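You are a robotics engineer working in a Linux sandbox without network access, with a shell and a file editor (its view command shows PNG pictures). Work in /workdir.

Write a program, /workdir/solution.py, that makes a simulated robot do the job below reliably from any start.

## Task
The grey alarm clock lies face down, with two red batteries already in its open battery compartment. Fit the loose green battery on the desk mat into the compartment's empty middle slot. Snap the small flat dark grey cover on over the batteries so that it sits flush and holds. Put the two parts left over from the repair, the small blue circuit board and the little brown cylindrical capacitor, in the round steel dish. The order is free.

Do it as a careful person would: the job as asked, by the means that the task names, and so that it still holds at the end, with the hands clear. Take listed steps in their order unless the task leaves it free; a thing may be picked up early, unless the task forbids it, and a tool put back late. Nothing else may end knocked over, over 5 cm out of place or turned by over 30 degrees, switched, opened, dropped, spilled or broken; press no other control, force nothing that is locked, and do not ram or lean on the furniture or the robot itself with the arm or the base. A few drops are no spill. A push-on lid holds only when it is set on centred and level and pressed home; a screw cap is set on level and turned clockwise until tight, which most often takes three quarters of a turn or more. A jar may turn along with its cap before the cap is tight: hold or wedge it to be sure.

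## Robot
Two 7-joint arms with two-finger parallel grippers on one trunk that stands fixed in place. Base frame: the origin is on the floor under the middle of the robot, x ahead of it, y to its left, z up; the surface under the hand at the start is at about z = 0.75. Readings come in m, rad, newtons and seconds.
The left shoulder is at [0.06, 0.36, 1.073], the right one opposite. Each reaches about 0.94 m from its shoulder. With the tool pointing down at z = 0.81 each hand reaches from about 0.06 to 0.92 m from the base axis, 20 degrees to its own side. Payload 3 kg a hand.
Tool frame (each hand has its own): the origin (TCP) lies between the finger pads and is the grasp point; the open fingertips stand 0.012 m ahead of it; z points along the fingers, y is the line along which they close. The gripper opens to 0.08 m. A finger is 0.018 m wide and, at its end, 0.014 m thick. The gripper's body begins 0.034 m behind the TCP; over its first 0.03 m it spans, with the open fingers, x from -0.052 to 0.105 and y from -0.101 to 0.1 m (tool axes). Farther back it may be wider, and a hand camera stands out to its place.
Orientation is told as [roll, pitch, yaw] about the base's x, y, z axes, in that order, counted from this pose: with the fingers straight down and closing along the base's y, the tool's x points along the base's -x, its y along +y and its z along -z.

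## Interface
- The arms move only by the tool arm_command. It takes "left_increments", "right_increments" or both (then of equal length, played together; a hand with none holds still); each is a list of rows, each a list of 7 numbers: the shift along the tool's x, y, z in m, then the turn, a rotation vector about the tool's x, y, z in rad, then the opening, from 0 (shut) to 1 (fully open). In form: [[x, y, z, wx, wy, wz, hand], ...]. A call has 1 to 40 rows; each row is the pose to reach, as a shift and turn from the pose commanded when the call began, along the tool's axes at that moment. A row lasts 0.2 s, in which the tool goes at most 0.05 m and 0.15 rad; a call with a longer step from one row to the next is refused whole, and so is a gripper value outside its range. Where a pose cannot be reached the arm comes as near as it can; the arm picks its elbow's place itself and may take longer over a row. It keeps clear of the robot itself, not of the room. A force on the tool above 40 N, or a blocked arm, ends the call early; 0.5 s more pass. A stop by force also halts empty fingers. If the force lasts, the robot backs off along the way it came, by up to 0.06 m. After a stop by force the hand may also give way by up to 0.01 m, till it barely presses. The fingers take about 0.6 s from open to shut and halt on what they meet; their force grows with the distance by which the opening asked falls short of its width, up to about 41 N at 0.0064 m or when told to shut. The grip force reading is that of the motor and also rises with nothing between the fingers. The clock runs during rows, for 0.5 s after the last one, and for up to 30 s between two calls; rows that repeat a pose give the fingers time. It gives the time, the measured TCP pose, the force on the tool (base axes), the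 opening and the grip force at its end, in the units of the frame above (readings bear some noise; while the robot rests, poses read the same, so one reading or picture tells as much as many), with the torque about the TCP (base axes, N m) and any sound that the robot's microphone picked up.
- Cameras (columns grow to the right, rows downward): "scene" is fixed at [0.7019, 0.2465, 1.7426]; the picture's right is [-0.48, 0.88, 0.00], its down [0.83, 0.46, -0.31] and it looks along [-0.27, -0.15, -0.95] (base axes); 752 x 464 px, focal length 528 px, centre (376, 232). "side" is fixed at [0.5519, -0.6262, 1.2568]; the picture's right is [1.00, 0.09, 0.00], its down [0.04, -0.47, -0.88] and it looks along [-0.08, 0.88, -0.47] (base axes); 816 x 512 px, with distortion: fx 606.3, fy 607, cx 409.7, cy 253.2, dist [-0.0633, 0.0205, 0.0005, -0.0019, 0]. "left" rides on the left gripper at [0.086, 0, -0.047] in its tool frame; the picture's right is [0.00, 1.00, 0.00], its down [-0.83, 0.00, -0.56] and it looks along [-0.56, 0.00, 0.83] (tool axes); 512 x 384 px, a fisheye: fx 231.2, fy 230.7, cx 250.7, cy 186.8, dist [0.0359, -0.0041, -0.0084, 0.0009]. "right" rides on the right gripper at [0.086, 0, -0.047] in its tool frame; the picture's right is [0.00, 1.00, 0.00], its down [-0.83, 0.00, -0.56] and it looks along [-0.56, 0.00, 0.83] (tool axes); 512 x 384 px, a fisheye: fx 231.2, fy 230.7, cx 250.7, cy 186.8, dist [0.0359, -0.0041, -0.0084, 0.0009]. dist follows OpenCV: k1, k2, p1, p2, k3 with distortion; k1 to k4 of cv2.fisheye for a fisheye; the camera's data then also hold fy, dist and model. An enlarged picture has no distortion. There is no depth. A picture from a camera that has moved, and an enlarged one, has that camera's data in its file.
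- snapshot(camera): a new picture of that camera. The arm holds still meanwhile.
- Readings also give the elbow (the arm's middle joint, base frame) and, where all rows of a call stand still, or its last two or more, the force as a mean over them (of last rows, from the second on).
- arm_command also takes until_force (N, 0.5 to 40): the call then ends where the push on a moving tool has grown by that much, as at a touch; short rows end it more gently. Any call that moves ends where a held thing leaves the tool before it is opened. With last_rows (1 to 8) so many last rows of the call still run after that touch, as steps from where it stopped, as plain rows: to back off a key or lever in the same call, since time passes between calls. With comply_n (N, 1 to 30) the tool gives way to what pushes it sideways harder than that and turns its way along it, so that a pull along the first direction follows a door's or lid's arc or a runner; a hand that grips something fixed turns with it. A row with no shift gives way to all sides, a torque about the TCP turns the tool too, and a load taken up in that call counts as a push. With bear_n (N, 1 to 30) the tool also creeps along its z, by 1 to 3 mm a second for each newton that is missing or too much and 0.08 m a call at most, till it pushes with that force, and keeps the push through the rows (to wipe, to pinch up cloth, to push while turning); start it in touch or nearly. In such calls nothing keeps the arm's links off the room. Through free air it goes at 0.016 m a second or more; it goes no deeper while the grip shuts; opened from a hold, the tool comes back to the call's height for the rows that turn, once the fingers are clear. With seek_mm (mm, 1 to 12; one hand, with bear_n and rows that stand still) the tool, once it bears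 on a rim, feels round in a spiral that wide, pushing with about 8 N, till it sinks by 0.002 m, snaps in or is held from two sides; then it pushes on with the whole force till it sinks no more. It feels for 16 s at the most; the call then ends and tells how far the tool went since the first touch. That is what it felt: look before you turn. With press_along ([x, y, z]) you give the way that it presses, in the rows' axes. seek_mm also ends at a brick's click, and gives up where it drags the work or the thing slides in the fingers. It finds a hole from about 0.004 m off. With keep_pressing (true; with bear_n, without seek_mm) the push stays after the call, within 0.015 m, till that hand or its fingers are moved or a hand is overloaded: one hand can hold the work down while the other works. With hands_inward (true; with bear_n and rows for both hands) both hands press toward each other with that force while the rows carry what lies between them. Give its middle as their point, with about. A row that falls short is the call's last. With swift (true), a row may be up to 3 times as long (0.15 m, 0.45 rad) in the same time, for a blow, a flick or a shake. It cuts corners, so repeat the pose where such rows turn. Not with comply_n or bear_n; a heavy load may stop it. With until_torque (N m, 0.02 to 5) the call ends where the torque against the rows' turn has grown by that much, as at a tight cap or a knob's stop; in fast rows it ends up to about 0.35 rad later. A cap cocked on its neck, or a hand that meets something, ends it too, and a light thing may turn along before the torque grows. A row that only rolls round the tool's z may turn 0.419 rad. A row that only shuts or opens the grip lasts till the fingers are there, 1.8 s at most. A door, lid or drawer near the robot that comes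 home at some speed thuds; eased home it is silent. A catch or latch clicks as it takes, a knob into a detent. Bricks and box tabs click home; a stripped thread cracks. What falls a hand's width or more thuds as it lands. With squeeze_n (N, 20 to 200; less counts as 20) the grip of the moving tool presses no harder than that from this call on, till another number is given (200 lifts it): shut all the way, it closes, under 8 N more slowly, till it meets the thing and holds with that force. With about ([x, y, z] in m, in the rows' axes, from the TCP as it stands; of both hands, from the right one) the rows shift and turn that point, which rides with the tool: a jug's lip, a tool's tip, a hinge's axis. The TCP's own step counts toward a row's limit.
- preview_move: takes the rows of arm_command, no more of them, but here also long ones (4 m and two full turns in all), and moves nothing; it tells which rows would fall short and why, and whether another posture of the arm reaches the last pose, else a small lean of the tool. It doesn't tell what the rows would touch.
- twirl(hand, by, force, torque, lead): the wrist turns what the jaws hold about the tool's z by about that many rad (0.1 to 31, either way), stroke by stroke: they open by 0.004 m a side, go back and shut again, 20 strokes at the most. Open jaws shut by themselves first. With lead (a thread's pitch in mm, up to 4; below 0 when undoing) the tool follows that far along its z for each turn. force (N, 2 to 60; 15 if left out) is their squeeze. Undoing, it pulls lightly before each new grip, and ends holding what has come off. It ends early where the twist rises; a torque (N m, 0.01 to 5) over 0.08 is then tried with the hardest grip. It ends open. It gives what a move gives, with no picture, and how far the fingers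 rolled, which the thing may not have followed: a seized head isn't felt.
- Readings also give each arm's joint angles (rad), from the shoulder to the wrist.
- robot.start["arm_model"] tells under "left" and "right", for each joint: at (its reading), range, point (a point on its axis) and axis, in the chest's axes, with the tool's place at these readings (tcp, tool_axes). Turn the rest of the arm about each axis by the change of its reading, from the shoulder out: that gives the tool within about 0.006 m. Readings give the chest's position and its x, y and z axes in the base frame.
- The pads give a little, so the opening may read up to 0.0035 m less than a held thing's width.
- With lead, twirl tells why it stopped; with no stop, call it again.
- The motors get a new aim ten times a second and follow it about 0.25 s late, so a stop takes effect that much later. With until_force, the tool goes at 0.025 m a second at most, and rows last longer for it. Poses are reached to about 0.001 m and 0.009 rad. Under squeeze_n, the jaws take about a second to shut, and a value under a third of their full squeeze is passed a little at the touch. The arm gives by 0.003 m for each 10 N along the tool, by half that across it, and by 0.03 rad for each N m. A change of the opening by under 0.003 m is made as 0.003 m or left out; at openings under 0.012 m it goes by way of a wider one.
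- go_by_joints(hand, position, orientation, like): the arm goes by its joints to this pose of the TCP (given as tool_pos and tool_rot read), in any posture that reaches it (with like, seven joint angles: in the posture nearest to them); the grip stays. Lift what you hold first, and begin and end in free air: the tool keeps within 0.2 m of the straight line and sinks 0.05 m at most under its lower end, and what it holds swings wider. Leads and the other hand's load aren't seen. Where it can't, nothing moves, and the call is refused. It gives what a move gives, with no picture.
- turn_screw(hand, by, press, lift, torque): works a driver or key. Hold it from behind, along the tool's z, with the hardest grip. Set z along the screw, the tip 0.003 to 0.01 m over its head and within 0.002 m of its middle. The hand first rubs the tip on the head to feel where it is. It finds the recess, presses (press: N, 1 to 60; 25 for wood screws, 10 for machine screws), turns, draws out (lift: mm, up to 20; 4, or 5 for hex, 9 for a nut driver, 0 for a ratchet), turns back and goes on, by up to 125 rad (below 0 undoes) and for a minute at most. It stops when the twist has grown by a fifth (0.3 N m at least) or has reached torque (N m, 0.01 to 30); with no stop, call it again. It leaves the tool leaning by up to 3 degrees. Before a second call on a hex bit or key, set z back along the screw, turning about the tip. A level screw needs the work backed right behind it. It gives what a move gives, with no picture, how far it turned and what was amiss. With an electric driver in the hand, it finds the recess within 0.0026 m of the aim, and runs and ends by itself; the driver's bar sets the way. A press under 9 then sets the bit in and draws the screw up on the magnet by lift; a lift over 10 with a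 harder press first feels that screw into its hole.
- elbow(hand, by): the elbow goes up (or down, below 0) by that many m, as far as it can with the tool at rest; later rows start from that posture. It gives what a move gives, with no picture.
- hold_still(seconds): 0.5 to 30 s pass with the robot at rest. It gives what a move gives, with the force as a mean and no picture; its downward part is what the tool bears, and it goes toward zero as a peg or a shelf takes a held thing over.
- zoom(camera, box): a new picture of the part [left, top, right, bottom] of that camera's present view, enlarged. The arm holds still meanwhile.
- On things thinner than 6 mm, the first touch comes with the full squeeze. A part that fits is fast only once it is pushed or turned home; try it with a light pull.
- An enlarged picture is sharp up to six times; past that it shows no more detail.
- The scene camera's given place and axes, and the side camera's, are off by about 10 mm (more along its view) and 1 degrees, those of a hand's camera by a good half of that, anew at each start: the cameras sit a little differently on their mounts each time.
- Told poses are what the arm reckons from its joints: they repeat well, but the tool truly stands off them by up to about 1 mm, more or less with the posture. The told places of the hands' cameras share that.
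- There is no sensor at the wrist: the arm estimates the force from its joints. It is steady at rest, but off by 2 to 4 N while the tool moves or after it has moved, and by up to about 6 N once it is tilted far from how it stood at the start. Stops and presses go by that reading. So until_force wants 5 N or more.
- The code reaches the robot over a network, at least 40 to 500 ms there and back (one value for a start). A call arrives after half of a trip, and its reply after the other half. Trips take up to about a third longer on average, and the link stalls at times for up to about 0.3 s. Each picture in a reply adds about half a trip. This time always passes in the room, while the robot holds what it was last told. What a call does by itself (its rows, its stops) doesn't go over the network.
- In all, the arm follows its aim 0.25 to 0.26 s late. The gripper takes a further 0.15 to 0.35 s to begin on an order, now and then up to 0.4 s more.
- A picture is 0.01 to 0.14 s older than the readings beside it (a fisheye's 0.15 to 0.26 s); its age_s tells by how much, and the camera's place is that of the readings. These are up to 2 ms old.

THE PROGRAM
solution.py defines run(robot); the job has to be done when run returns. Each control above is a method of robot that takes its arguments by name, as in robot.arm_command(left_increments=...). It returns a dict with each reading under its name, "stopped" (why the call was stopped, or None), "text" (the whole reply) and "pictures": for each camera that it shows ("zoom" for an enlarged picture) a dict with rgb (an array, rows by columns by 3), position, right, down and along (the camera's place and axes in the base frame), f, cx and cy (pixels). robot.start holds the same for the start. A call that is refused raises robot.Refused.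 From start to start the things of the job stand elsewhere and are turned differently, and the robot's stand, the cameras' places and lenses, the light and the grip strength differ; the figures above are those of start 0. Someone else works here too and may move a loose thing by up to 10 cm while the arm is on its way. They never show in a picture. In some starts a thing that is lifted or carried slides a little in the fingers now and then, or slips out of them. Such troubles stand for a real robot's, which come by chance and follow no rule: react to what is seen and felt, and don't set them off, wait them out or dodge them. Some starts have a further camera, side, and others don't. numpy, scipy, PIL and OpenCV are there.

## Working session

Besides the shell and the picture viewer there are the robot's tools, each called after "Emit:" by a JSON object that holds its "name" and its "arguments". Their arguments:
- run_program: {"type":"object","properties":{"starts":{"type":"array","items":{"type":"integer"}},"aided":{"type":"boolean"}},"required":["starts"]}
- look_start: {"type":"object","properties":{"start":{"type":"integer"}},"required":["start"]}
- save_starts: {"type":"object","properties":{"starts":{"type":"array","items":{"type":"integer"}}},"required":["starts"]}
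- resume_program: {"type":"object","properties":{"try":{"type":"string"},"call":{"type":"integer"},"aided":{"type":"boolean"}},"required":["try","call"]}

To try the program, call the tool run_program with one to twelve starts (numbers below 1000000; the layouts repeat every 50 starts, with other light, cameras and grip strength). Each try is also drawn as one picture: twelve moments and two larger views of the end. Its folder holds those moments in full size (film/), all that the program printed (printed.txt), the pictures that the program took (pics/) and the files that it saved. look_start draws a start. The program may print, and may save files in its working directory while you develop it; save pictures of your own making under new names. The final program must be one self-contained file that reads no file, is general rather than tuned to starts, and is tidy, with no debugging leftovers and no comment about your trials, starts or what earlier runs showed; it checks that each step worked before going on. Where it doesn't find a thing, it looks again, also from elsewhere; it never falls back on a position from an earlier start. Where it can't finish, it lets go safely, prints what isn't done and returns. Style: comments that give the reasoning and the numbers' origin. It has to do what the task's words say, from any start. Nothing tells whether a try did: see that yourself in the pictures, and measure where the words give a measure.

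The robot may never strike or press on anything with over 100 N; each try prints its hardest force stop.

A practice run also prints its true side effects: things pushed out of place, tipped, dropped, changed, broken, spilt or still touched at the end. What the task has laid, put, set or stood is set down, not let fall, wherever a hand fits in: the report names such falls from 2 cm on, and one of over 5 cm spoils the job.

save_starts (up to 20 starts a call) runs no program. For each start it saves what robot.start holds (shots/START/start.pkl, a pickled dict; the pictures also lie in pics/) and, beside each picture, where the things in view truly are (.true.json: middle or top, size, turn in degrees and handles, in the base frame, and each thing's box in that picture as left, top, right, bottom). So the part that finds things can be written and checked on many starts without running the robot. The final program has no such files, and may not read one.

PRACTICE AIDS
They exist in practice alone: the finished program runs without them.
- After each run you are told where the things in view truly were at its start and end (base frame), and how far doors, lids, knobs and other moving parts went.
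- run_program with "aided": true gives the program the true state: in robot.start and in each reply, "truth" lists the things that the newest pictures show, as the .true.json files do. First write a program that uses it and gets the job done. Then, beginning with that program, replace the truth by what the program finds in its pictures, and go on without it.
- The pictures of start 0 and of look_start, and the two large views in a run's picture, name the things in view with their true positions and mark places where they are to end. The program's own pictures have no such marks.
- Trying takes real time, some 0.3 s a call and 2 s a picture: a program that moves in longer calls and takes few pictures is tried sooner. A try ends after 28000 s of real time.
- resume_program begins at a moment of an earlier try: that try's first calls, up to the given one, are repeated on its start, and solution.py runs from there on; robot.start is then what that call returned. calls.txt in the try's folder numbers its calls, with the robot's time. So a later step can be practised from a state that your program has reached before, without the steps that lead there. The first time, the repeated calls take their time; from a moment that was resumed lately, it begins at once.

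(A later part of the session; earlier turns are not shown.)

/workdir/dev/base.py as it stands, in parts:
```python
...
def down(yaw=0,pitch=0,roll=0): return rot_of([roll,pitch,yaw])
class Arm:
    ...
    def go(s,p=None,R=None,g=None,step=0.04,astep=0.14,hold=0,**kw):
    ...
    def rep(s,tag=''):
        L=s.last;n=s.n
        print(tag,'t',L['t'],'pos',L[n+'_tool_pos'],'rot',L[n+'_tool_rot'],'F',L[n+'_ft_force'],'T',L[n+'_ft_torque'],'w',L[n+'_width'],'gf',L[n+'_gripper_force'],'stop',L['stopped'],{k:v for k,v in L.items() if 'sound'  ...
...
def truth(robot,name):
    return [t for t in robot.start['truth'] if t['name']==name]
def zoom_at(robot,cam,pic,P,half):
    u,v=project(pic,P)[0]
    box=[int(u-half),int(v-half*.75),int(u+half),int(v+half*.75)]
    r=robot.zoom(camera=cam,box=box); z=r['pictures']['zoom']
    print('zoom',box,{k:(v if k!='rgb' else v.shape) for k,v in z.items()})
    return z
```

Emit:
{"name": "run_program", "arguments": {"starts": [0], "aided": true}}

```text
start 0: the program ran to its end; ended at 13 s after 19 calls; force stops 0; side effects: none; picture: runs/004_start0/film.png
truly, at the start (base frame, m): small battery middle [0.48, 0.022, 0.758], turned 84.0 degrees; centre clock battery slot top [0.603, 0.275, 0.779], turned -95.0 degrees; alarm clock middle [0.605, 0.296, 0.772], turned -95.0 degrees; salvaged circuit board middle [0.534, -0.113, 0.757], turned 132.0 degrees; steel parts dish middle [0.702, -0.04, 0.774], turned -86.0 degrees; capacitor middle [0.453, 0.037, 0.759], turned -89.0 degrees; test lead plug middle [0.486, 0.34, 0.787], turned -5.0 degrees; range dial middle [0.481, 0.375, 0.783], turned to 135.0 degrees (shut 0.0, open 270.0); test lead plug middle [0.485, 0.326, 0.787], turned -5.0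 degrees; space key middle [0.667, 0.375, 0.782], slid to -0.0 (shut 0.0, open 0.004); alt key middle [0.669, 0.447, 0.782], slid to -0.0 (shut 0.0, open 0.004); v key middle [0.687, 0.396, 0.782], slid to -0.0 (shut 0.0, open 0.004); c key middle [0.688, 0.415, 0.782], slid to -0.0 (shut 0.0, open 0.004); sys key middle [0.67, 0.47, 0.782], slid to -0.0 (shut 0.0, open 0.004); menu mouse button middle [0.585, 0.094, 0.775], slid to -0.0 (shut 0.0, open 0.001); b key middle [0.686, 0.377, 0.782], slid to -0.0 (shut 0.0, open 0.004)
truly, at the end (base frame, m): small battery middle [0.48, 0.022, 0.758], turned 84.0 degrees; centre clock battery slot top [0.603, 0.275, 0.779], turned -95.0 degrees; alarm clock middle [0.605, 0.296, 0.772], turned -95.0 degrees; salvaged circuit board middle [0.534, -0.113, 0.757], turned 132.0 degrees; steel parts dish middle [0.702, -0.04, 0.774], turned -86.0 degrees; capacitor middle [0.453, 0.037, 0.759], turned -89.0 degrees; battery cover middle [0.6, 0.47, 0.755], turned -90.0 degrees; sys key middle [0.67, 0.47, 0.782], slid to -0.0 (shut 0.0, open 0.004); alt key middle [0.669, 0.447, 0.782], slid to -0.0 (shut 0.0, open 0.004); ctrl key middle [0.671, 0.494, 0.782], slid to -0.0 (shut 0.0, open 0.004); z key middle [0.689, 0.453, 0.782], slid to -0.0 (shut 0.0, open 0.004); shift key middle [0.69, 0.484, 0.782], slid to -0.0 (shut 0.0, open 0.004); x key middle [0.688, 0.434, 0.782], slid to -0.0 (shut 0.0, open 0.004); c key middle [0.688, 0.415, 0.782], slid to -0.0 (shut 0.0, open 0.004); test probe middle [0.557, 0.371, 0.759], turned -88.0 degrees; a key middle [0.708, 0.462, 0.782], slid to -0.0 (shut 0.0, open 0.004)
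truly, parts that move: range dial turns from 0 (shut) to 270 (open) degrees: 135 at the start, 135 to 135 on the way, 135 at the end; space key slides from 0 (shut) to 4 (open) mm: -0 at the start, -0 to -0 on the way, -0 at the end; alt key slides from 0 (shut) to 4 (open) mm: -0 at the start, -0 to -0 on the way, -0 at the end; v key slides from 0 (shut) to 4 (open) mm: -0 at the start, -0 to -0 on the way, -0 at the end; c key slides from 0 (shut) to 4 (open) mm: -0 at the start, -0 to -0 on the way, -0 at the end; sys key slides from 0 (shut) to 4 (open) mm: -0 at the start, -0 to -0 on the way, -0 at the end; menu mouse button slides from 0 (shut) to 1 (open) mm: -0 at the start, -0 to -0 on the way, -0 at the end; b key slides from 0 (shut) to 4 (open) mm: -0 at the start, -0 to -0 on the way, -0 at the end
_joint angles', 'right_elbow', "left joints allow a turn about the tool's z of", 'chest position', 'chest axes', 'truth', 'pictures']) dict_keys([])
zoom [172, 131, 332, 251] {'position': array([0.5167, 0.2745, 0.9008]), 'right': array([ 3.6e-03,  1.0e+00, -8.0e-04]), 'down': array([ 0.8278, -0.0026,  0.5611]), 'along': array([ 0.5611, -0.0027, -0.8278]), 'f': 695.8, 'cx': 251.5, 'cy': 241.7, 'age_s': 0.209, 'rgb': (512, 512, 3)}
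 t 3.8 pos [0.6424, 0.2751, 0.8591] rot [0.002, 0.447, -0.002] F [-2.0, -1.0, -1.1] T [0.21, 0.01, -0.15] w 0.0799 gf 0.0 stop None {}
zoom [170, 117, 330, 237] {'position': array([0.5854, 0.2747, 0.9385]), 'right': array([0.0054, 1.    , 0.0018]), 'down': array([ 0.9888, -0.0056,  0.1488]), 'along': array([ 0.1488,  0.001 , -0.9888]), 'f': 692.8, 'cx': 258.3, 'cy': 288.4, 'age_s': 0.203, 'rgb': (512, 512, 3)}
 t 6.9 pos [0.5975, 0.4654, 0.8143] rot [-0.004, 0.003, 0.003] F [-0.8, 1.5, -0.1] T [-0.15, 0.05, 0.08] w 0.0799 gf 0.1 stop None {}
zoom [141, 123, 361, 288] {'position': array([0.5117, 0.465 , 0.8624]), 'right': array([-4.0e-04,  1.0e+00, -3.8e-03]), 'down': array([0.829 , 0.0024, 0.5592]), 'along': array([ 0.5592, -0.0029, -0.829 ]), 'f': 469.1, 'cx': 254.9, 'cy': 209.3, 'age_s': 0.202, 'rgb': (512, 512, 3)}
 t 9.1 pos [0.4796, 0.0221, 0.833] rot [-0.002, 0.002, 0.0] F [-1.9, -2.5, 2.3] T [0.26, -0.34, 0.14] w 0.0799 gf 0.1 stop None {}
zoom [190, 145, 310, 235] {'position': array([0.3937, 0.0227, 0.8815]), 'right': array([ 0.0025,  1.    , -0.0018]), 'down': array([ 0.8275, -0.001 ,  0.5614]), 'along': array([ 0.5614, -0.0028, -0.8275]), 'f': 953.1, 'cx': 259.0, 'cy': 242.0, 'age_s': 0.2, 'rgb': (512, 512, 3)}
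 t 10.2 pos [0.4529, 0.037, 0.8345] rot [0.0, -0.002, -0.002] F [-1.3, -1.8, 1.5] T [0.14, -0.23, 0.08] w 0.0799 gf 0.0 stop None {}
zoom [189, 144, 309, 234] {'position': array([0.3671, 0.0378, 0.8826]), 'right': array([ 0.003,  1.   , -0.001]), 'down': array([ 0.8271, -0.002 ,  0.562 ]), 'along': array([ 0.562 , -0.0026, -0.8271]), 'f': 954.1, 'cx': 263.4, 'cy': 246.2, 'age_s': 0.213, 'rgb': (512, 512, 3)}
 t 12.2 pos [0.5339, -0.1127, 0.8326] rot [0.002, 0.0, 0.0] F [-1.4, -0.5, 3.1] T [0.1, -0.15, 0.07] w 0.0799 gf 0.0 stop None {}
zoom [192, 142, 312, 232] {'position': array([ 0.4486, -0.1127,  0.881 ]), 'right': array([ 3.e-03,  1.e+00, -6.e-04]), 'down': array([ 0.8274, -0.0021,  0.5616]), 'along': array([ 0.5616, -0.0022, -0.8274]), 'f': 955.0, 'cx': 250.1, 'cy': 255.0, 'age_s': 0.2, 'rgb': (512, 512, 3)}
```

```bash
cd /workdir; ls runs/004_start0 runs/004_start0/pics; head -c 3000 runs/004_start0/printed.txt; cat runs/004_start0/calls.txt | cut -c1-200; cat > dev/mont.py <<'E'
import sys
from PIL import Image, ImageDraw
out,cols,size=sys.argv[1],int(sys.argv[2]),int(sys.argv[3]); fs=sys.argv[4:]
ims=[Image.open(f).convert('RGB') for f in fs]
ims=[i.resize((size,int(i.height*size/i.width)),Image.LANCZOS) for i in ims]
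h=max(i.height for i in ims)
W=Image.new('RGB',(cols*size,h*((len(ims)+cols-1)//cols)))
for k,(i,f) in enumerate(zip(ims,fs)):
    ImageDraw.Draw(i).text((3,3),f[-40:].replace('runs/','').replace('pics/','').replace('.png',''),fill='yellow')
    W.paste(i,((k%cols)*size,(k//cols)*h))
W.save(out)
E
python3 dev/mont.py tmp/a.png 3 600 runs/004_start0/pics/*zoom*.png
```

```text
runs/004_start0:
calls.txt
film
film.png
pics
printed.txt
solution.py

runs/004_start0/pics:
000_left.json
000_left.png
000_right.json
000_right.png
000_scene.json
000_scene.png
000_side.json
000_side.png
002_left.json
002_left.png
003_zoom.json
003_zoom.png
005_left.json
005_left.png
006_zoom.json
006_zoom.png
010_left.json
010_left.png
011_zoom.json
011_zoom.png
013_right.json
013_right.png
014_zoom.json
014_zoom.png
016_right.json
016_right.png
017_zoom.json
017_zoom.png
020_right.json
020_right.png
021_zoom.json
021_zoom.png
<class 'list'> [{'name': 'small battery', 'centre': [0.48, 0.022, 0.758], 'size': [0.044, 0.01, 0.01], 'yaw': 84.0, 'tilt': 0, 'foot_top_z': [0.753, 0.763]}, {'name': 'centre clock battery slot', 'top': [0.603, 0.275, 0.779], 'size': [0.047, 0.012], 'yaw': -95.0}, {'name': 'alarm clock', 'centre': [0.605, 0.296, 0.772], 'size': [0.15, 0.07, 0.039], 'yaw': -95.0, 'tilt': 0, 'foot_top_z': [0.753, 0.792]}, {'name': 'salvaged circuit board', 'centre': [0.534, -0.113, 0.757], 'size': [0.042, 0.032, 0.008], 'yaw': 132.0, 'tilt': 0, 'foot_top_z': [0.753, 0.761]}, {'name': 'steel parts dish', 'centre': [0.702, -0.04
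 t 2.0 pos [0.6026, 0.2744, 0.8536] rot [0.002, 0.0, 0.0] F [-1.2, 1.4, -0.8] T [0.01, -0.05, -0.02] w 0.0799 gf 0.1 stop None {}
t: 2.0
left_tool_pos: [0.6026, 0.2744, 0.8536]
left_tool_rot: [0.002, 0.0, 0.0]
left_ft_force: [-1.2, 1.4, -0.8]
left_ft_torque: [0.01, -0.05, -0.02]
left_width: 0.0799
left_gripper_force: 0.1
left_joint angles: [0.037, 0.356, 0.117, 2.224, -0.077, 0.567, 0.209]
left_elbow: [0.246, 0.3441, 1.3411]
right_tool_pos: [0.48, -0.0701, 1.0226]
right_tool_rot: [0.0, 0.0, 0.0]
right_ft_force: [-0.3, 0.1, 0.8]
right_ft_torque: [0.04, -0.08, -0.05]
right_width: 0.0799
right_gripper_force: 0.0
right_joint angles: [0.529, -0.054, 0.075, 2.265, 0.003, 0.93, 0.602]
right_elbow: [0.113, -0.3221, 1.393]
left joints allow a turn about the tool's z of: [4.538, -2.618]
chest position: [-0.0, -0.0002, 1.0729]
chest axes: [[1.0, 0.0, 0.0001], [0.0, 1.0, 0.0], [-0.0001, 0.0, 1.0]]
dict_keys(['stopped', 'text', 't', 'left_tool_pos', 'left_tool_rot', 'left_ft_force', 'left_ft_torque', 'left_width', 'left_gripper_force', 'left_joint angles', 'left_elbow', 'right_tool_pos', 'right_tool_rot', 'right_ft_force', 'right_ft_torque', 'right_width', 'right_gripper_force', 'right_joint angles', 'right_elbow', "left joints allow a turn about the tool's z of", 'chest position', 'chest axes', 'truth', 'pictures']) dict_keys([])
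zoom [172, 131, 332, 251] {'position': array([0.5167, 0.2745, 0.9008]), 'right': array([ 3.6e-03,  1.0e+00, -8.0e-04]), 'down': array([ 0.8278, -0.0026,  0.5611]), 'along': array([ 0.5611, -0.0027, -0.8278]), 'f': 695.8, 'cx': 251.5, 'cy': 241.7, 'age_s': 0.209, 'rgb': (512, 512, 3)}
 t 3.8 pos [0.6424, 0.2751, 0.8591] rot [0.002, 0.447, -0.002] F [-2.0, -1.0, -1.1] T [0.21, 0.01, -0.15] w 0.0799 gf 0.0 stop None {}
zoom [170, 117, 330, 237] {'position': array([0.5854, 0.2747, 0.9385]), 'right': array([0.0054, 1.    , 0.0018]), 'down': array([ 0.9888, -0.0056,  0.1488]), 'along': array([ 0.1488,  0.001 , -0.9888]), 'f': 692.8, 'cx': 258.3, 'cy': 288.4, 'age_s': 0.203, 'rgb': (512, 512, 3)}
 t 6.9 pos [0.5975, 0.4654, 0.8143] rot [-0.004, 0.003, 0.003] F [-0.8, 1.5, -0.1] T [-0.15, 0.05, 0.08] w 0.0799 gf 0.1 stop None {}
zoom [141, 123, 361, 288] {'position': array([0.5117, 0.465 , 0.8624]), 'right': array([-4.0e-04,  1.0e+00, -3.8e-03]), 'down': array([0.829 , 0.0024, 0.5592]), 'along': array([ 0.5592, -0.0029, -0.829 ]), 'f': 1 2.0 s arm_command
2 2.1 s snapshot
3 2.3 s zoom
4 3.8 s arm_command
5 3.9 s snapshot
6 4.1 s zoom
7 5.9 s arm_command
8 6.9 s arm_command
9 7.0 s snapshot
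10 7.2 s zoom
11 9.1 s arm_command
12 9.2 s snapshot
13 9.4 s zoom
14 10.2 s arm_command
15 10.3 s snapshot
16 10.5 s zoom
17 12.2 s arm_command
18 12.3 s snapshot
19 12.5 s zoom
```

View /workdir/tmp/a.png

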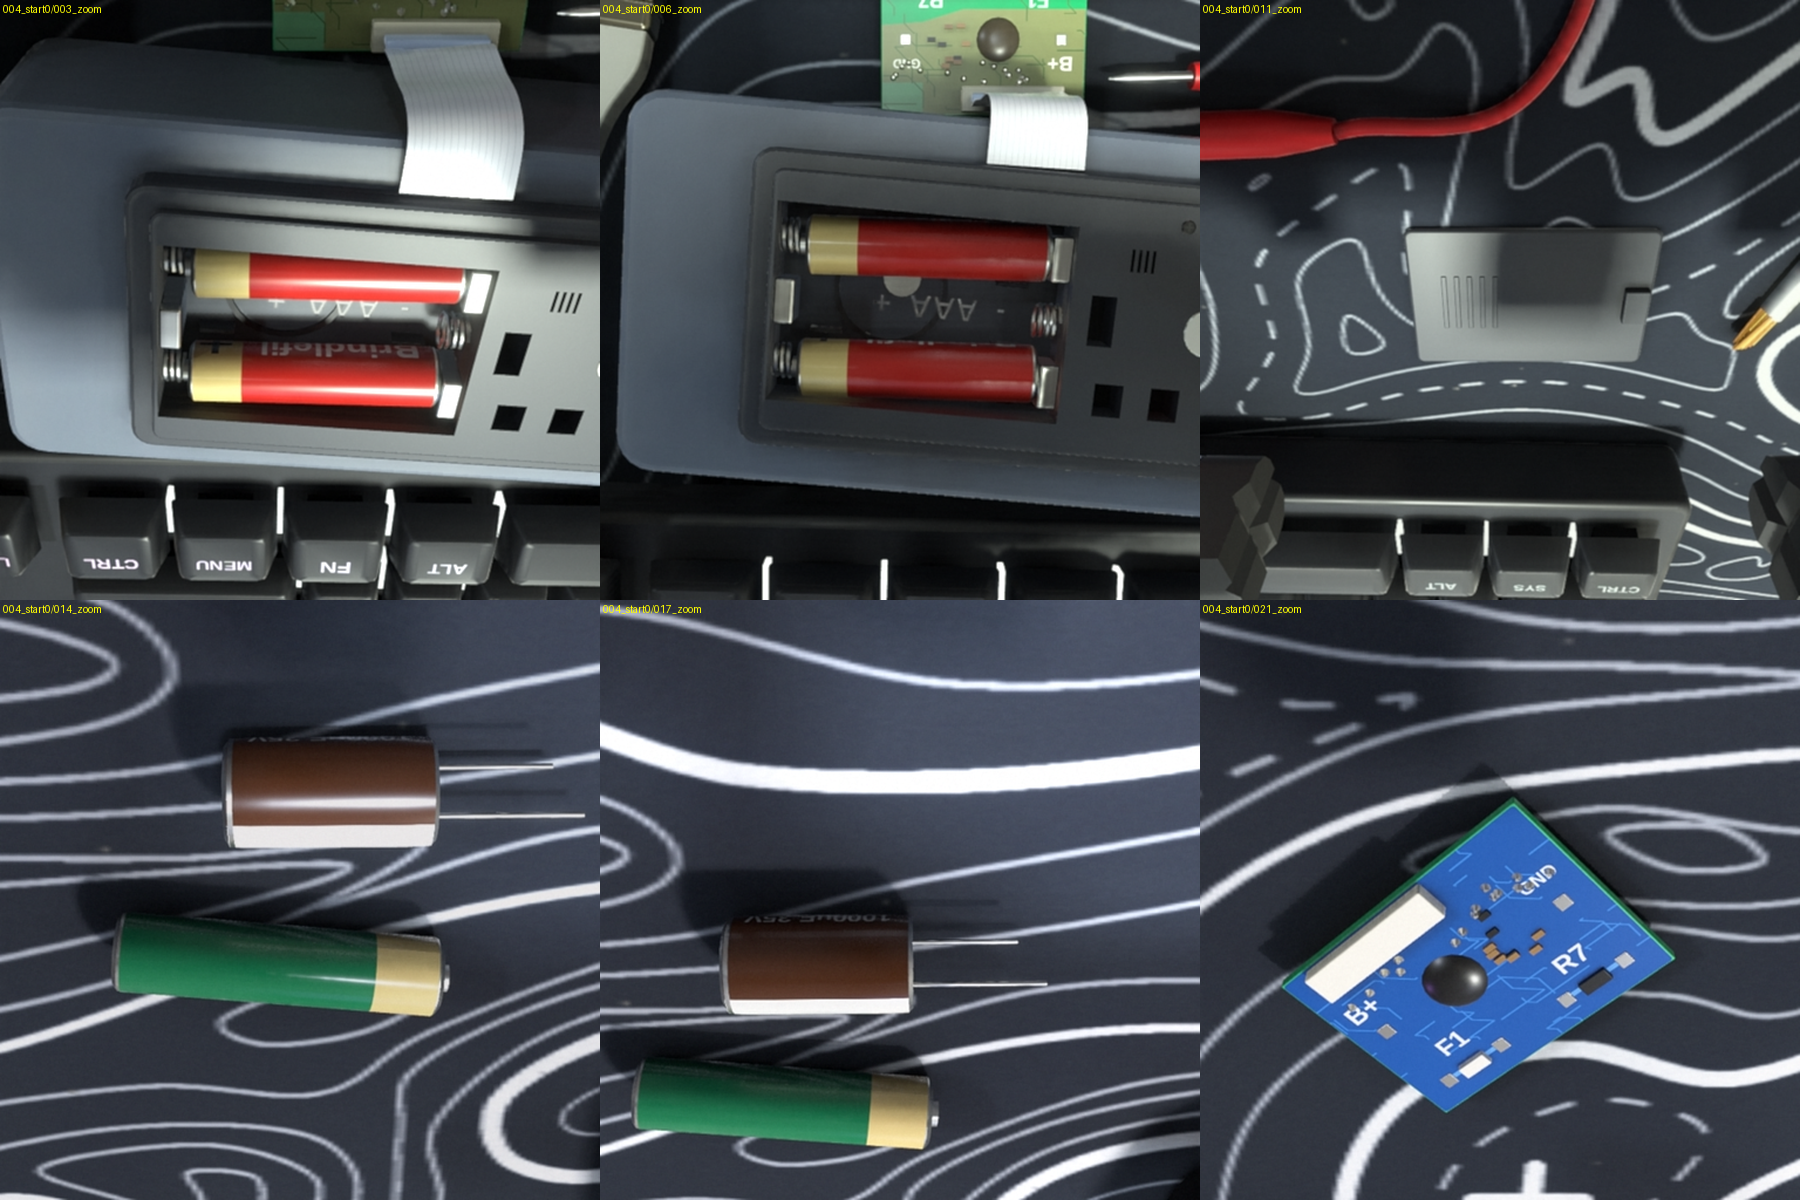

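```bash
cd /workdir; cat shots/*/pics/*.true.json | grep -o '{"name": "centre battery spring"[^}]*}' | sort | uniq | head -4; grep -l "centre battery spring" shots/*/pics/*scene.true.json
cat > dev/e2.py <<'E'
def look(robot,A,target,dist,az,el,half):
    # camera looks at target from azimuth az (direction of view in xy), elevation el
    pitch=(el-np.radians(55.9))
    R=down(az,pitch=pitch)
    along=R@np.array([-0.56,0,0.83]); cam=target-along*dist
    p=cam-R@np.array([0.086,0,-0.047])
    print('tcp',p)
    A.go(p+[0,0,0.03],R); A.go(p,R); A.rep()
    r=robot.snapshot(camera=A.n); pic=r['pictures'][A.n]
    for t in r['truth']:
        if any(k in t['name'] for k in ['cover','spring','battery']): print(t)
    zoom_at(robot,A.n,pic,target,half)
def run(robot):
    L=Arm(robot,'left'); Rr=Arm(robot,'right')
    slot=np.array(truth(robot,'centre clock battery slot')[0]['top'])
    d=np.radians
    t=slot+[0,0,0.006]
    look(robot,L,t,0.13,d(-5),d(90),62)
    look(robot,L,t,0.13,d(-5),d(50),62)
    look(robot,L,t+[0,0.01,0],0.14,d(70),d(50),50)
    look(robot,L,t-[0,0.01,0],0.14,d(-70),d(50),50)
    cov=np.array([0.6,0.47,0.755])
    L.go(L.p+[0,0,0.08])
    look(robot,L,cov,0.14,d(0),d(90),60)
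    look(robot,L,cov,0.17,d(0),d(32),50)
    look(robot,L,cov,0.17,d(-70),d(35),50)
    look(robot,L,cov,0.17,d(70),d(35),50)
E
cat dev/base.py dev/e2.py > solution.py
```

```text
{"name": "centre battery spring", "centre": [0.555, 0.199, 0.784], "moves": "slides", "axis": [0.09, 1.0, 0.0], "now": -0.0, "shut_open": [0.0, 0.003], "box": [475, 71, 480, 78]}
{"name": "centre battery spring", "centre": [0.555, 0.199, 0.784], "moves": "slides", "axis": [0.09, 1.0, 0.0], "now": -0.0, "shut_open": [0.0, 0.003]}
{"name": "centre battery spring", "centre": [0.555, 0.249, 0.784], "moves": "slides", "axis": [0.09, 1.0, 0.0], "now": -0.0, "shut_open": [0.0, 0.003], "box": [472, 88, 477, 94]}
{"name": "centre battery spring", "centre": [0.555, 0.249, 0.784], "moves": "slides", "axis": [0.09, 1.0, 0.0], "now": -0.0, "shut_open": [0.0, 0.003]}
shots/15/pics/000_scene.true.json
shots/48/pics/000_scene.true.json
```

Emit:
{"name": "run_program", "arguments": {"starts": [0], "aided": true}}

```text
start 0: the program ran to its end; ended at 32 s after 33 calls; force stops 0; side effects: none; picture: runs/005_start0/film.png
truly, at the start (base frame, m): small battery middle [0.48, 0.022, 0.758], turned 84.0 degrees; centre clock battery slot top [0.603, 0.275, 0.779], turned -95.0 degrees; alarm clock middle [0.605, 0.296, 0.772], turned -95.0 degrees; salvaged circuit board middle [0.534, -0.113, 0.757], turned 132.0 degrees; steel parts dish middle [0.702, -0.04, 0.774], turned -86.0 degrees; capacitor middle [0.453, 0.037, 0.759], turned -89.0 degrees; test lead plug middle [0.486, 0.34, 0.787], turned -5.0 degrees; range dial middle [0.481, 0.375, 0.783], turned to 135.0 degrees (shut 0.0, open 270.0); test lead plug middle [0.485, 0.326, 0.787], turned -5.0 degrees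; space key middle [0.667, 0.375, 0.782], slid to -0.0 (shut 0.0, open 0.004); alt key middle [0.669, 0.447, 0.782], slid to -0.0 (shut 0.0, open 0.004); v key middle [0.687, 0.396, 0.782], slid to -0.0 (shut 0.0, open 0.004); c key middle [0.688, 0.415, 0.782], slid to -0.0 (shut 0.0, open 0.004); sys key middle [0.67, 0.47, 0.782], slid to -0.0 (shut 0.0, open 0.004); menu mouse button middle [0.585, 0.094, 0.775], slid to -0.0 (shut 0.0, open 0.001); b key middle [0.686, 0.377, 0.782], slid to -0.0 (shut 0.0, open 0.004)
truly, at the end (base frame, m): small battery middle [0.48, 0.022, 0.758], turned 84.0 degrees; centre clock battery slot top [0.603, 0.275, 0.779], turned -95.0 degrees; alarm clock middle [0.605, 0.296, 0.772], turned -95.0 degrees; salvaged circuit board middle [0.534, -0.113, 0.757], turned 132.0 degrees; steel parts dish middle [0.702, -0.04, 0.774], turned -86.0 degrees; capacitor middle [0.453, 0.037, 0.759], turned -89.0 degrees; battery cover middle [0.6, 0.47, 0.755], turned -90.0 degrees; test probe middle [0.557, 0.371, 0.759], turned -88.0 degrees; alt key middle [0.669, 0.447, 0.782], slid to -0.0 (shut 0.0, open 0.004); sys key middle [0.67, 0.47, 0.782], slid to -0.0 (shut 0.0, open 0.004); space key middle [0.667, 0.375, 0.782], slid to -0.0 (shut 0.0, open 0.004); x key middle [0.688, 0.434, 0.782], slid to -0.0 (shut 0.0, open 0.004); c key middle [0.688, 0.415, 0.782], slid to -0.0 (shut 0.0, open 0.004); z key middle [0.689, 0.453, 0.782], slid to -0.0 (shut 0.0, open 0.004); ctrl key middle [0.671, 0.494, 0.782], slid to -0.0 (shut 0.0, open 0.004); v key middle [0.687, 0.396, 0.782], slid to -0.0 (shut 0.0, open 0.004)
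truly, parts that move: range dial turns from 0 (shut) to 270 (open) degrees: 135 at the start, 135 to 135 on the way, 135 at the end; space key slides from 0 (shut) to 4 (open) mm: -0 at the start, -0 to -0 on the way, -0 at the end; alt key slides from 0 (shut) to 4 (open) mm: -0 at the start, -0 to -0 on the way, -0 at the end; v key slides from 0 (shut) to 4 (open) mm: -0 at the start, -0 to -0 on the way, -0 at the end; c key slides from 0 (shut) to 4 (open) mm: -0 at the start, -0 to -0 on the way, -0 at the end; sys key slides from 0 (shut) to 4 (open) mm: -0 at the start, -0 to -0 on the way, -0 at the end; menu mouse button slides from 0 (shut) to 1 (open) mm: -0 at the start, -0 to -0 on the way, -0 at the end; b key slides from 0 (shut) to 4 (open) mm: -0 at the start, -0 to -0 on the way, -0 at the end
99]
 t 23.0 pos [0.5524, 0.47, 0.8383] rot [-0.002, -0.417, -0.006] F [-1.6, 0.7, -0.6] T [-0.01, -0.15, -0.03] w 0.0799 gf 0.2 stop None {}
{'name': 'small battery', 'centre': [0.48, 0.022, 0.758], 'size': [0.044, 0.01, 0.01], 'yaw': 84.0, 'tilt': 0, 'foot_top_z': [0.753, 0.763]}
{'name': 'centre clock battery slot', 'top': [0.603, 0.275, 0.779], 'size': [0.047, 0.012], 'yaw': -95.0}
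{'name': 'battery cover', 'centre': [0.6, 0.47, 0.755], 'size': [0.057, 0.04, 0.004], 'yaw': -90.0, 'tilt': 0, 'foot_top_z': [0.753, 0.757]}
zoom [201, 148, 301, 223] {'position': array([0.4547, 0.4707, 0.8466]), 'right': array([ 0.0077,  1.    , -0.0035]), 'down': array([ 0.5292, -0.001 ,  0.8485]), 'along': array([ 0.8485, -0.0084, -0.5292]), 'f': 1156.8, 'cx': 254.3, 'cy': 262.8, 'age_s': 0.192, 'rgb': (512, 512, 3)}
tcp [0.58557916 0.50962094 0.83962665]
 t 26.7 pos [0.5855, 0.509, 0.8392] rot [-0.002, -0.368, -1.22] F [-1.3, 0.5, -2.6] T [-0.07, -0.08, 0.03] w 0.0799 gf 0.0 stop None {}
{'name': 'small battery', 'centre': [0.48, 0.022, 0.758], 'size': [0.044, 0.01, 0.01], 'yaw': 84.0, 'tilt': 0, 'foot_top_z': [0.753, 0.763]}
{'name': 'centre clock battery slot', 'top': [0.603, 0.275, 0.779], 'size': [0.047, 0.012], 'yaw': -95.0}
{'name': 'battery cover', 'centre': [0.6, 0.47, 0.755], 'size': [0.057, 0.04, 0.004], 'yaw': -90.0, 'tilt': 0, 'foot_top_z': [0.753, 0.757]}
zoom [202, 147, 302, 222] {'position': array([0.5517, 0.6002, 0.853 ]), 'right': array([ 0.9404,  0.3401, -0.0028]), 'down': array([ 0.1958, -0.5344,  0.8222]), 'along': array([ 0.278 , -0.7737, -0.5692]), 'f': 1156.8, 'cx': 249.2, 'cy': 267.8, 'age_s': 0.197, 'rgb': (512, 512, 3)}
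tcp [0.58557916 0.43037906 0.83962665]
 t 32.0 pos [0.5852, 0.4302, 0.8404] rot [0.001, -0.368, 1.218] F [-2.7, 2.1, -1.2] T [-0.1, -0.09, -0.2] w 0.0799 gf 0.1 stop None {}
{'name': 'small battery', 'centre': [0.48, 0.022, 0.758], 'size': [0.044, 0.01, 0.01], 'yaw': 84.0, 'tilt': 0, 'foot_top_z': [0.753, 0.763]}
{'name': 'centre clock battery slot', 'top': [0.603, 0.275, 0.779], 'size': [0.047, 0.012], 'yaw': -95.0}
{'name': 'battery cover', 'centre': [0.6, 0.47, 0.755], 'size': [0.057, 0.04, 0.004], 'yaw': -90.0, 'tilt': 0, 'foot_top_z': [0.753, 0.757]}
zoom [200, 148, 300, 223] {'position': array([0.5515, 0.3392, 0.8531]), 'right': array([-0.9374,  0.3483,  0.0025]), 'down': array([0.2008, 0.5346, 0.8209]), 'along': array([ 0.2846,  0.77  , -0.5711]), 'f': 1156.8, 'cx': 259.3, 'cy': 262.8, 'age_s': 0.203, 'rgb': (512, 512, 3)}
```

```bash
cd /workdir; python3 dev/mont.py tmp/a.png 4 500 runs/005_start0/pics/*zoom*.png
```

```text
(no output)
```

View /workdir/tmp/a.png

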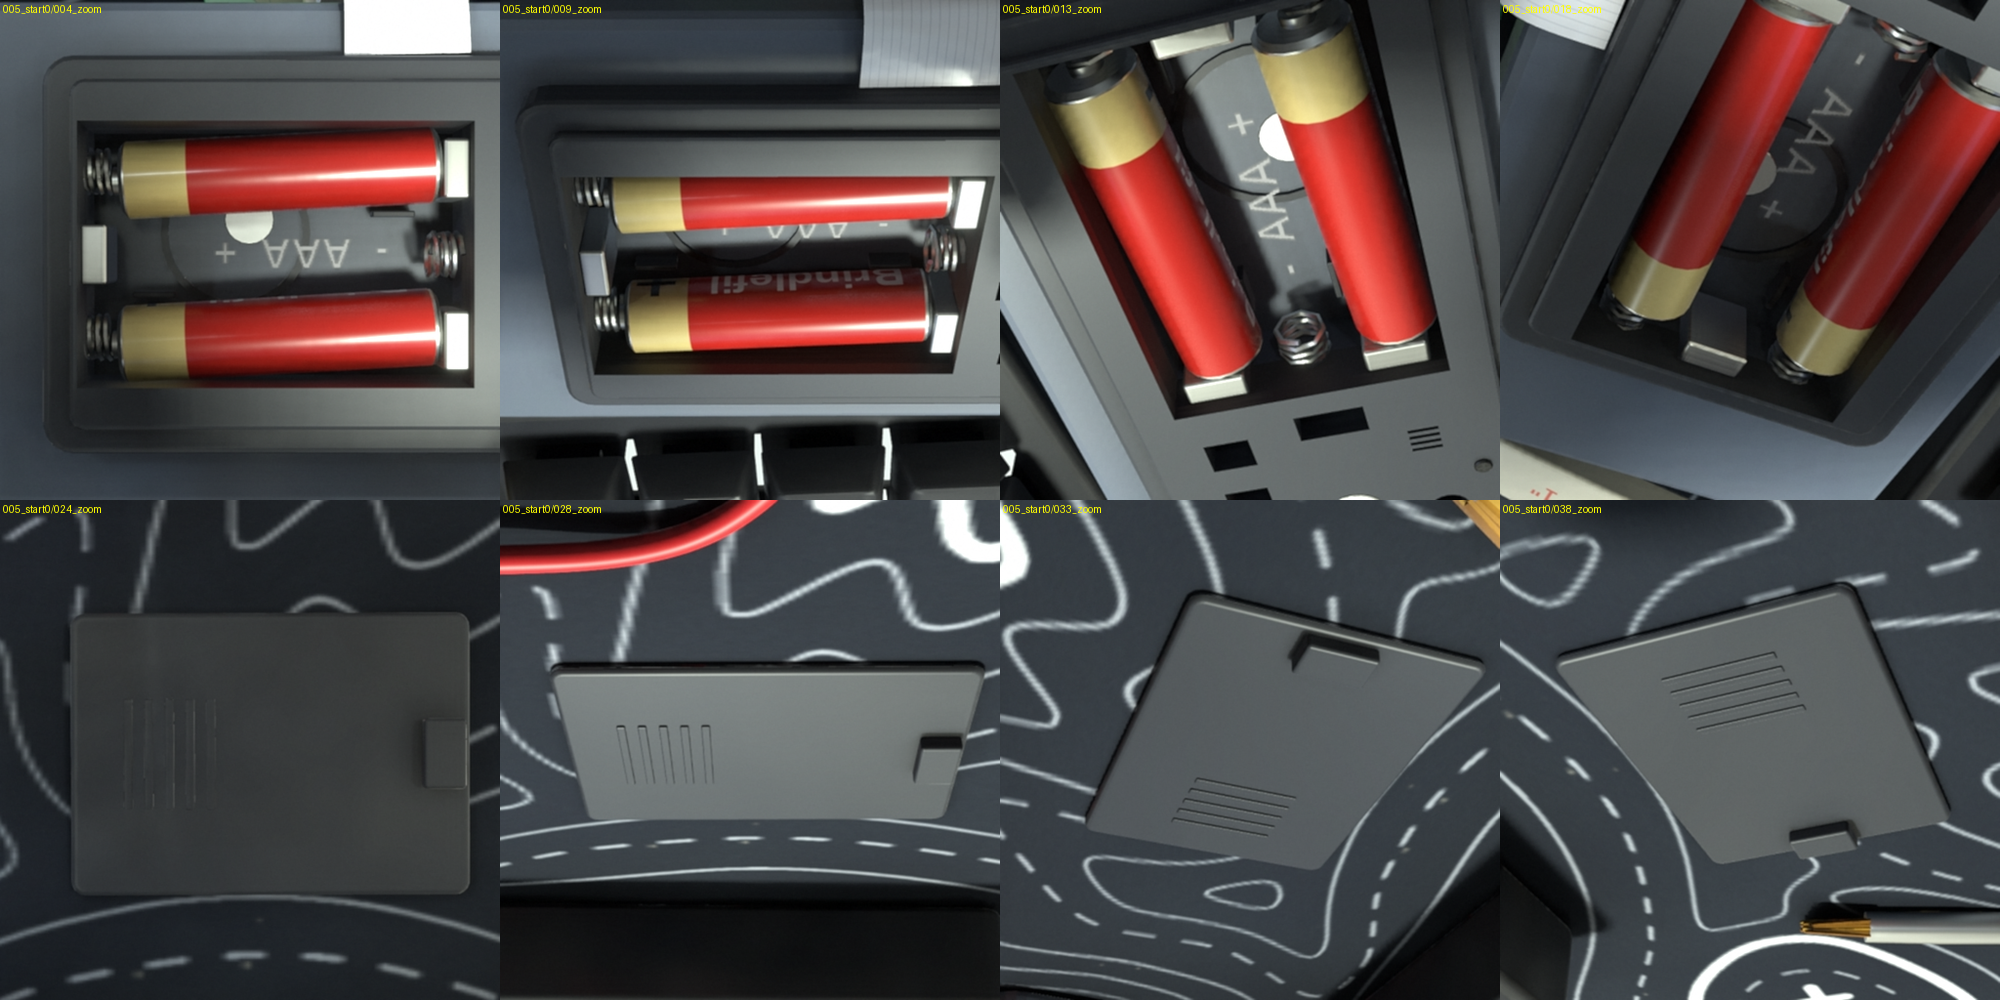

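```bash
cd /workdir; cat > dev/e3.py <<'E'
def look(robot,A,target,dist,az,el,half,roll=0):
    pitch=(el-np.radians(55.9))
    R=down(az,pitch=pitch,roll=roll)
    along=R@np.array([-0.56,0,0.83]); cam=target-along*dist
    p=cam-R@np.array([0.086,0,-0.047])
    A.go(p,R,hold=1); A.rep()
    c=robot.start['pictures'][A.n]
    r=robot.zoom(camera=A.n,box=[c['cx']-half,c['cy']-half,c['cx']+half,c['cy']+half])
    z=r['pictures']['zoom']; print({k:(v if k!='rgb' else v.shape) for k,v in z.items()})
    LOG.append((A.n,z,{k:v for k,v in r.items() if k not in('pictures','truth')}))
LOG=[]
def run(robot):
    L=Arm(robot,'left'); Rr=Arm(robot,'right')
    slot=np.array(truth(robot,'centre clock battery slot')[0]['top'])
    d=np.radians
    for A,t in ((L,slot+[-0.02,0.22,-0.026]),(Rr,slot+[-0.1,-0.35,-0.026])):
        for az,el,dist in [(0,90,.2),(0,56,.2),(-80,56,.2),(-80,90,.2),(0,75,.3),(80,90,.2),(80,56,.2),(40,45,.2),(-40,45,.2),(0,90,.2)]:
            look(robot,A,t,dist,d(az),d(el),110)
    pickle.dump(LOG,open('calib.pkl','wb'))
    # fingers
    L.go(slot+[-0.02,0.26,0.06],down(0))
    c=robot.start['pictures']['left']
    L.go(g=0,hold=4); L.rep('shut')
    robot.snapshot(camera='left')
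    robot.zoom(camera='left',box=[c['cx']-60,c['cy']+40,c['cx']+60,c['cy']+160])
    cs=robot.start['pictures']['side']
    L.go(slot+[-0.05,0.26,-0.005]); L.rep()
    L.go(L.p+[0,0,-0.02],step=0.002,until_force=6); L.rep('touch'); print(L.last['text'])
    L.last=robot.hold_still(seconds=0.5); L.rep()
    L.go(L.p+[0,0,0.1])
    Rr.go(slot+[-0.1,-0.4,0.15],down(d(90)),g=0.3,hold=3)
    zoom_at(robot,'side',cs,Rr.p+[0,0,0.02],70)
    Rr.go(None,down(0),hold=3)
    zoom_at(robot,'side',cs,Rr.p+[-0.02,0,0.02],100)
E
cat dev/base.py dev/e3.py > solution.py
```

```text
(no output)
```

Emit:
{"name": "run_program", "arguments": {"starts": [0], "aided": true}}

```text
start 0: the program ran to its end; ended at 67 s after 52 calls; force stops 0; side effects: none; picture: runs/006_start0/film.png
truly, at the start (base frame, m): small battery middle [0.48, 0.022, 0.758], turned 84.0 degrees; centre clock battery slot top [0.603, 0.275, 0.779], turned -95.0 degrees; alarm clock middle [0.605, 0.296, 0.772], turned -95.0 degrees; salvaged circuit board middle [0.534, -0.113, 0.757], turned 132.0 degrees; steel parts dish middle [0.702, -0.04, 0.774], turned -86.0 degrees; capacitor middle [0.453, 0.037, 0.759], turned -89.0 degrees; test lead plug middle [0.486, 0.34, 0.787], turned -5.0 degrees; range dial middle [0.481, 0.375, 0.783], turned to 135.0 degrees (shut 0.0, open 270.0); test lead plug middle [0.485, 0.326, 0.787], turned -5.0 degrees; space key middle [0.667, 0.375, 0.782], slid to -0.0 (shut 0.0, open 0.004); alt key middle [0.669, 0.447, 0.782], slid to -0.0 (shut 0.0, open 0.004); v key middle [0.687, 0.396, 0.782], slid to -0.0 (shut 0.0, open 0.004); c key middle [0.688, 0.415, 0.782], slid to -0.0 (shut 0.0, open 0.004); sys key middle [0.67, 0.47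, 0.782], slid to -0.0 (shut 0.0, open 0.004); menu mouse button middle [0.585, 0.094, 0.775], slid to -0.0 (shut 0.0, open 0.001); b key middle [0.686, 0.377, 0.782], slid to -0.0 (shut 0.0, open 0.004)
truly, at the end (base frame, m): small battery middle [0.48, 0.022, 0.758], turned 84.0 degrees; centre clock battery slot top [0.603, 0.275, 0.779], turned -95.0 degrees; alarm clock middle [0.605, 0.296, 0.772], turned -95.0 degrees; salvaged circuit board middle [0.534, -0.113, 0.757], turned 132.0 degrees; steel parts dish middle [0.702, -0.04, 0.774], turned -86.0 degrees; capacitor middle [0.453, 0.037, 0.759], turned -89.0 degrees; fine brush middle [0.536, 0.555, 0.756], turned -22.0 degrees; battery cover middle [0.6, 0.47, 0.755], turned -90.0 degrees; ctrl key middle [0.671, 0.494, 0.782], slid to -0.0 (shut 0.0, open 0.004); sys key middle [0.67, 0.47, 0.782], slid to -0.0 (shut 0.0, open 0.004); shift key middle [0.69, 0.484, 0.782], slid to -0.0 (shut 0.0, open 0.004); alt key middle [0.669, 0.447, 0.782], slid to -0.0 (shut 0.0, open 0.004); phone power button middle [0.548, 0.67, 0.759], slid to -0.0 (shut 0.0, open 0.001); volume down button middle [0.569, 0.677, 0.759], slid to -0.0 (shut 0.0, open 0.001); z key middle [0.689, 0.453, 0.782], slid to -0.0 (shut 0.0, open 0.004); caps key middle [0.709, 0.488, 0.782], slid to -0.0 (shut 0.0, open 0.004)
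truly, parts that move: range dial turns from 0 (shut) to 270 (open) degrees: 135 at the start, 135 to 135 on the way, 135 at the end; space key slides from 0 (shut) to 4 (open) mm: -0 at the start, -0 to -0 on the way, -0 at the end; alt key slides from 0 (shut) to 4 (open) mm: -0 at the start, -0 to -0 on the way, -0 at the end; v key slides from 0 (shut) to 4 (open) mm: -0 at the start, -0 to -0 on the way, -0 at the end; c key slides from 0 (shut) to 4 (open) mm: -0 at the start, -0 to -0 on the way, -0 at the end; sys key slides from 0 (shut) to 4 (open) mm: -0 at the start, -0 to -0 on the way, -0 at the end; menu mouse button slides from 0 (shut) to 1 (open) mm: -0 at the start, -0 to -0 on the way, -0 at the end; b key slides from 0 (shut) to 4 (open) mm: -0 at the start, -0 to -0 on the way, -0 at the end
.2] T [-0.18, 0.0, 0.05] w 0.0799 gf 0.0 stop None {}
{'position': array([ 0.504 , -0.0754,  0.9546]), 'right': array([0.0027, 1.    , 0.0013]), 'down': array([ 1.    , -0.0027,  0.001 ]), 'along': array([ 0.001 ,  0.0012, -1.    ]), 'f': 462.0, 'cx': 255.8, 'cy': 255.8, 'age_s': 0.217, 'rgb': (512, 512, 3)}
shut t 54.6 pos [0.5828, 0.5349, 0.8391] rot [0.002, 0.0, -0.004] F [-2.6, 0.7, 1.0] T [-0.15, -0.3, -0.04] w 0.0 gf 30.6 stop None {}
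 t 55.9 pos [0.5522, 0.5348, 0.7736] rot [0.002, -0.002, -0.004] F [-0.9, 1.8, -1.4] T [-0.19, -0.09, 0.03] w 0.0 gf 31.3 stop None {}
touch t 57.4 pos [0.5526, 0.5352, 0.7706] rot [0.003, 0.0, -0.004] F [-2.5, 1.6, -0.3] T [-0.24, -0.17, 0.08] w 0.0 gf 31.9 stop stopped in row 4 (left hand): the force on the tool changed by as much as was asked; the commanded pose now lies on the row's line, as far along as the tool got {}
t: 57.4
left_tool_pos: [0.5526, 0.5352, 0.7706]
left_tool_rot: [0.003, 0.0, -0.004]
left_ft_force: [-2.5, 1.6, -0.3]
left_ft_torque: [-0.24, -0.17, 0.08]
left_width: 0.0
left_gripper_force: 31.9
left_joint angles: [-0.318, 0.506, -0.021, 2.285, 0.021, 0.349, -0.36]
left_elbow: [0.2729, 0.432, 1.31]
right_tool_pos: [0.548, -0.0755, 0.8667]
right_tool_rot: [0.002, 0.595, 0.0]
right_ft_force: [-2.9, 0.8, -0.2]
right_ft_torque: [-0.19, -0.07, 0.11]
right_width: 0.0799
right_gripper_force: 0.0
right_joint angles: [0.349, 0.632, 0.113, 1.679, 0.19, 1.379, 0.372]
right_elbow: [0.2939, -0.265, 1.28]
left joints allow a turn about the tool's z of: [4.014, -3.142]
chest position: [0.0001, -0.0002, 1.0729]
chest axes: [[1.0, 0.0, 0.0], [0.0, 1.0, 0.0], [0.0, 0.0, 1.0]]
stopped in row 4 (left hand): the force on the tool changed by as much as was asked; the commanded pose now lies on the row's line, as far along as the tool got
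 t 58.5 pos [0.5526, 0.5352, 0.7705] rot [0.003, 0.0, -0.004] F [-2.7, 1.5, -0.2] T [-0.23, -0.17, 0.09] w 0.0 gf 31.6 stop None {}
zoom [336, 236, 476, 341] {'position': array([ 0.5519, -0.6262,  1.2568]), 'right': array([0.9958, 0.0912, 0.    ]), 'down': array([ 0.0429, -0.4691, -0.8821]), 'along': array([-0.0804,  0.8784, -0.471 ]), 'f': 2942.0, 'cx': 425.6, 'cy': 83.3, 'age_s': 0.037, 'rgb': (510, 816, 3)}
zoom [286, 212, 486, 362] {'position': array([ 0.5519, -0.6262,  1.2568]), 'right': array([0.9958, 0.0912, 0.    ]), 'down': array([ 0.0429, -0.4691, -0.8821]), 'along': array([-0.0804,  0.8784, -0.471 ]), 'f': 2057.1, 'cx': 488.5, 'cy': 139.9, 'age_s': 0.038, 'rgb': (510, 816, 3)}
```

```bash
cd /workdir; ls runs/006_start0/pics | grep png | tr '\n' ' '; F=($(ls runs/006_start0/pics/*zoom.png)); python3 dev/mont.py tmp/a.png 3 560 ${F[0]} ${F[2]} $(ls runs/006_start0/pics/*left.png | tail -1) ${F[20]} ${F[21]} ${F[22]}; cp runs/006_start0/calib.pkl tmp/calib0.pkl
```

```text
000_left.png 000_right.png 000_scene.png 000_side.png 002_zoom.png 004_zoom.png 007_zoom.png 009_zoom.png 012_zoom.png 014_zoom.png 017_zoom.png 019_zoom.png 022_zoom.png 024_zoom.png 026_zoom.png 029_zoom.png 031_zoom.png 033_zoom.png 036_zoom.png 039_zoom.png 041_zoom.png 043_zoom.png 046_zoom.png 048_zoom.png 052_left.png 053_zoom.png 060_zoom.png 063_zoom.png 
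```

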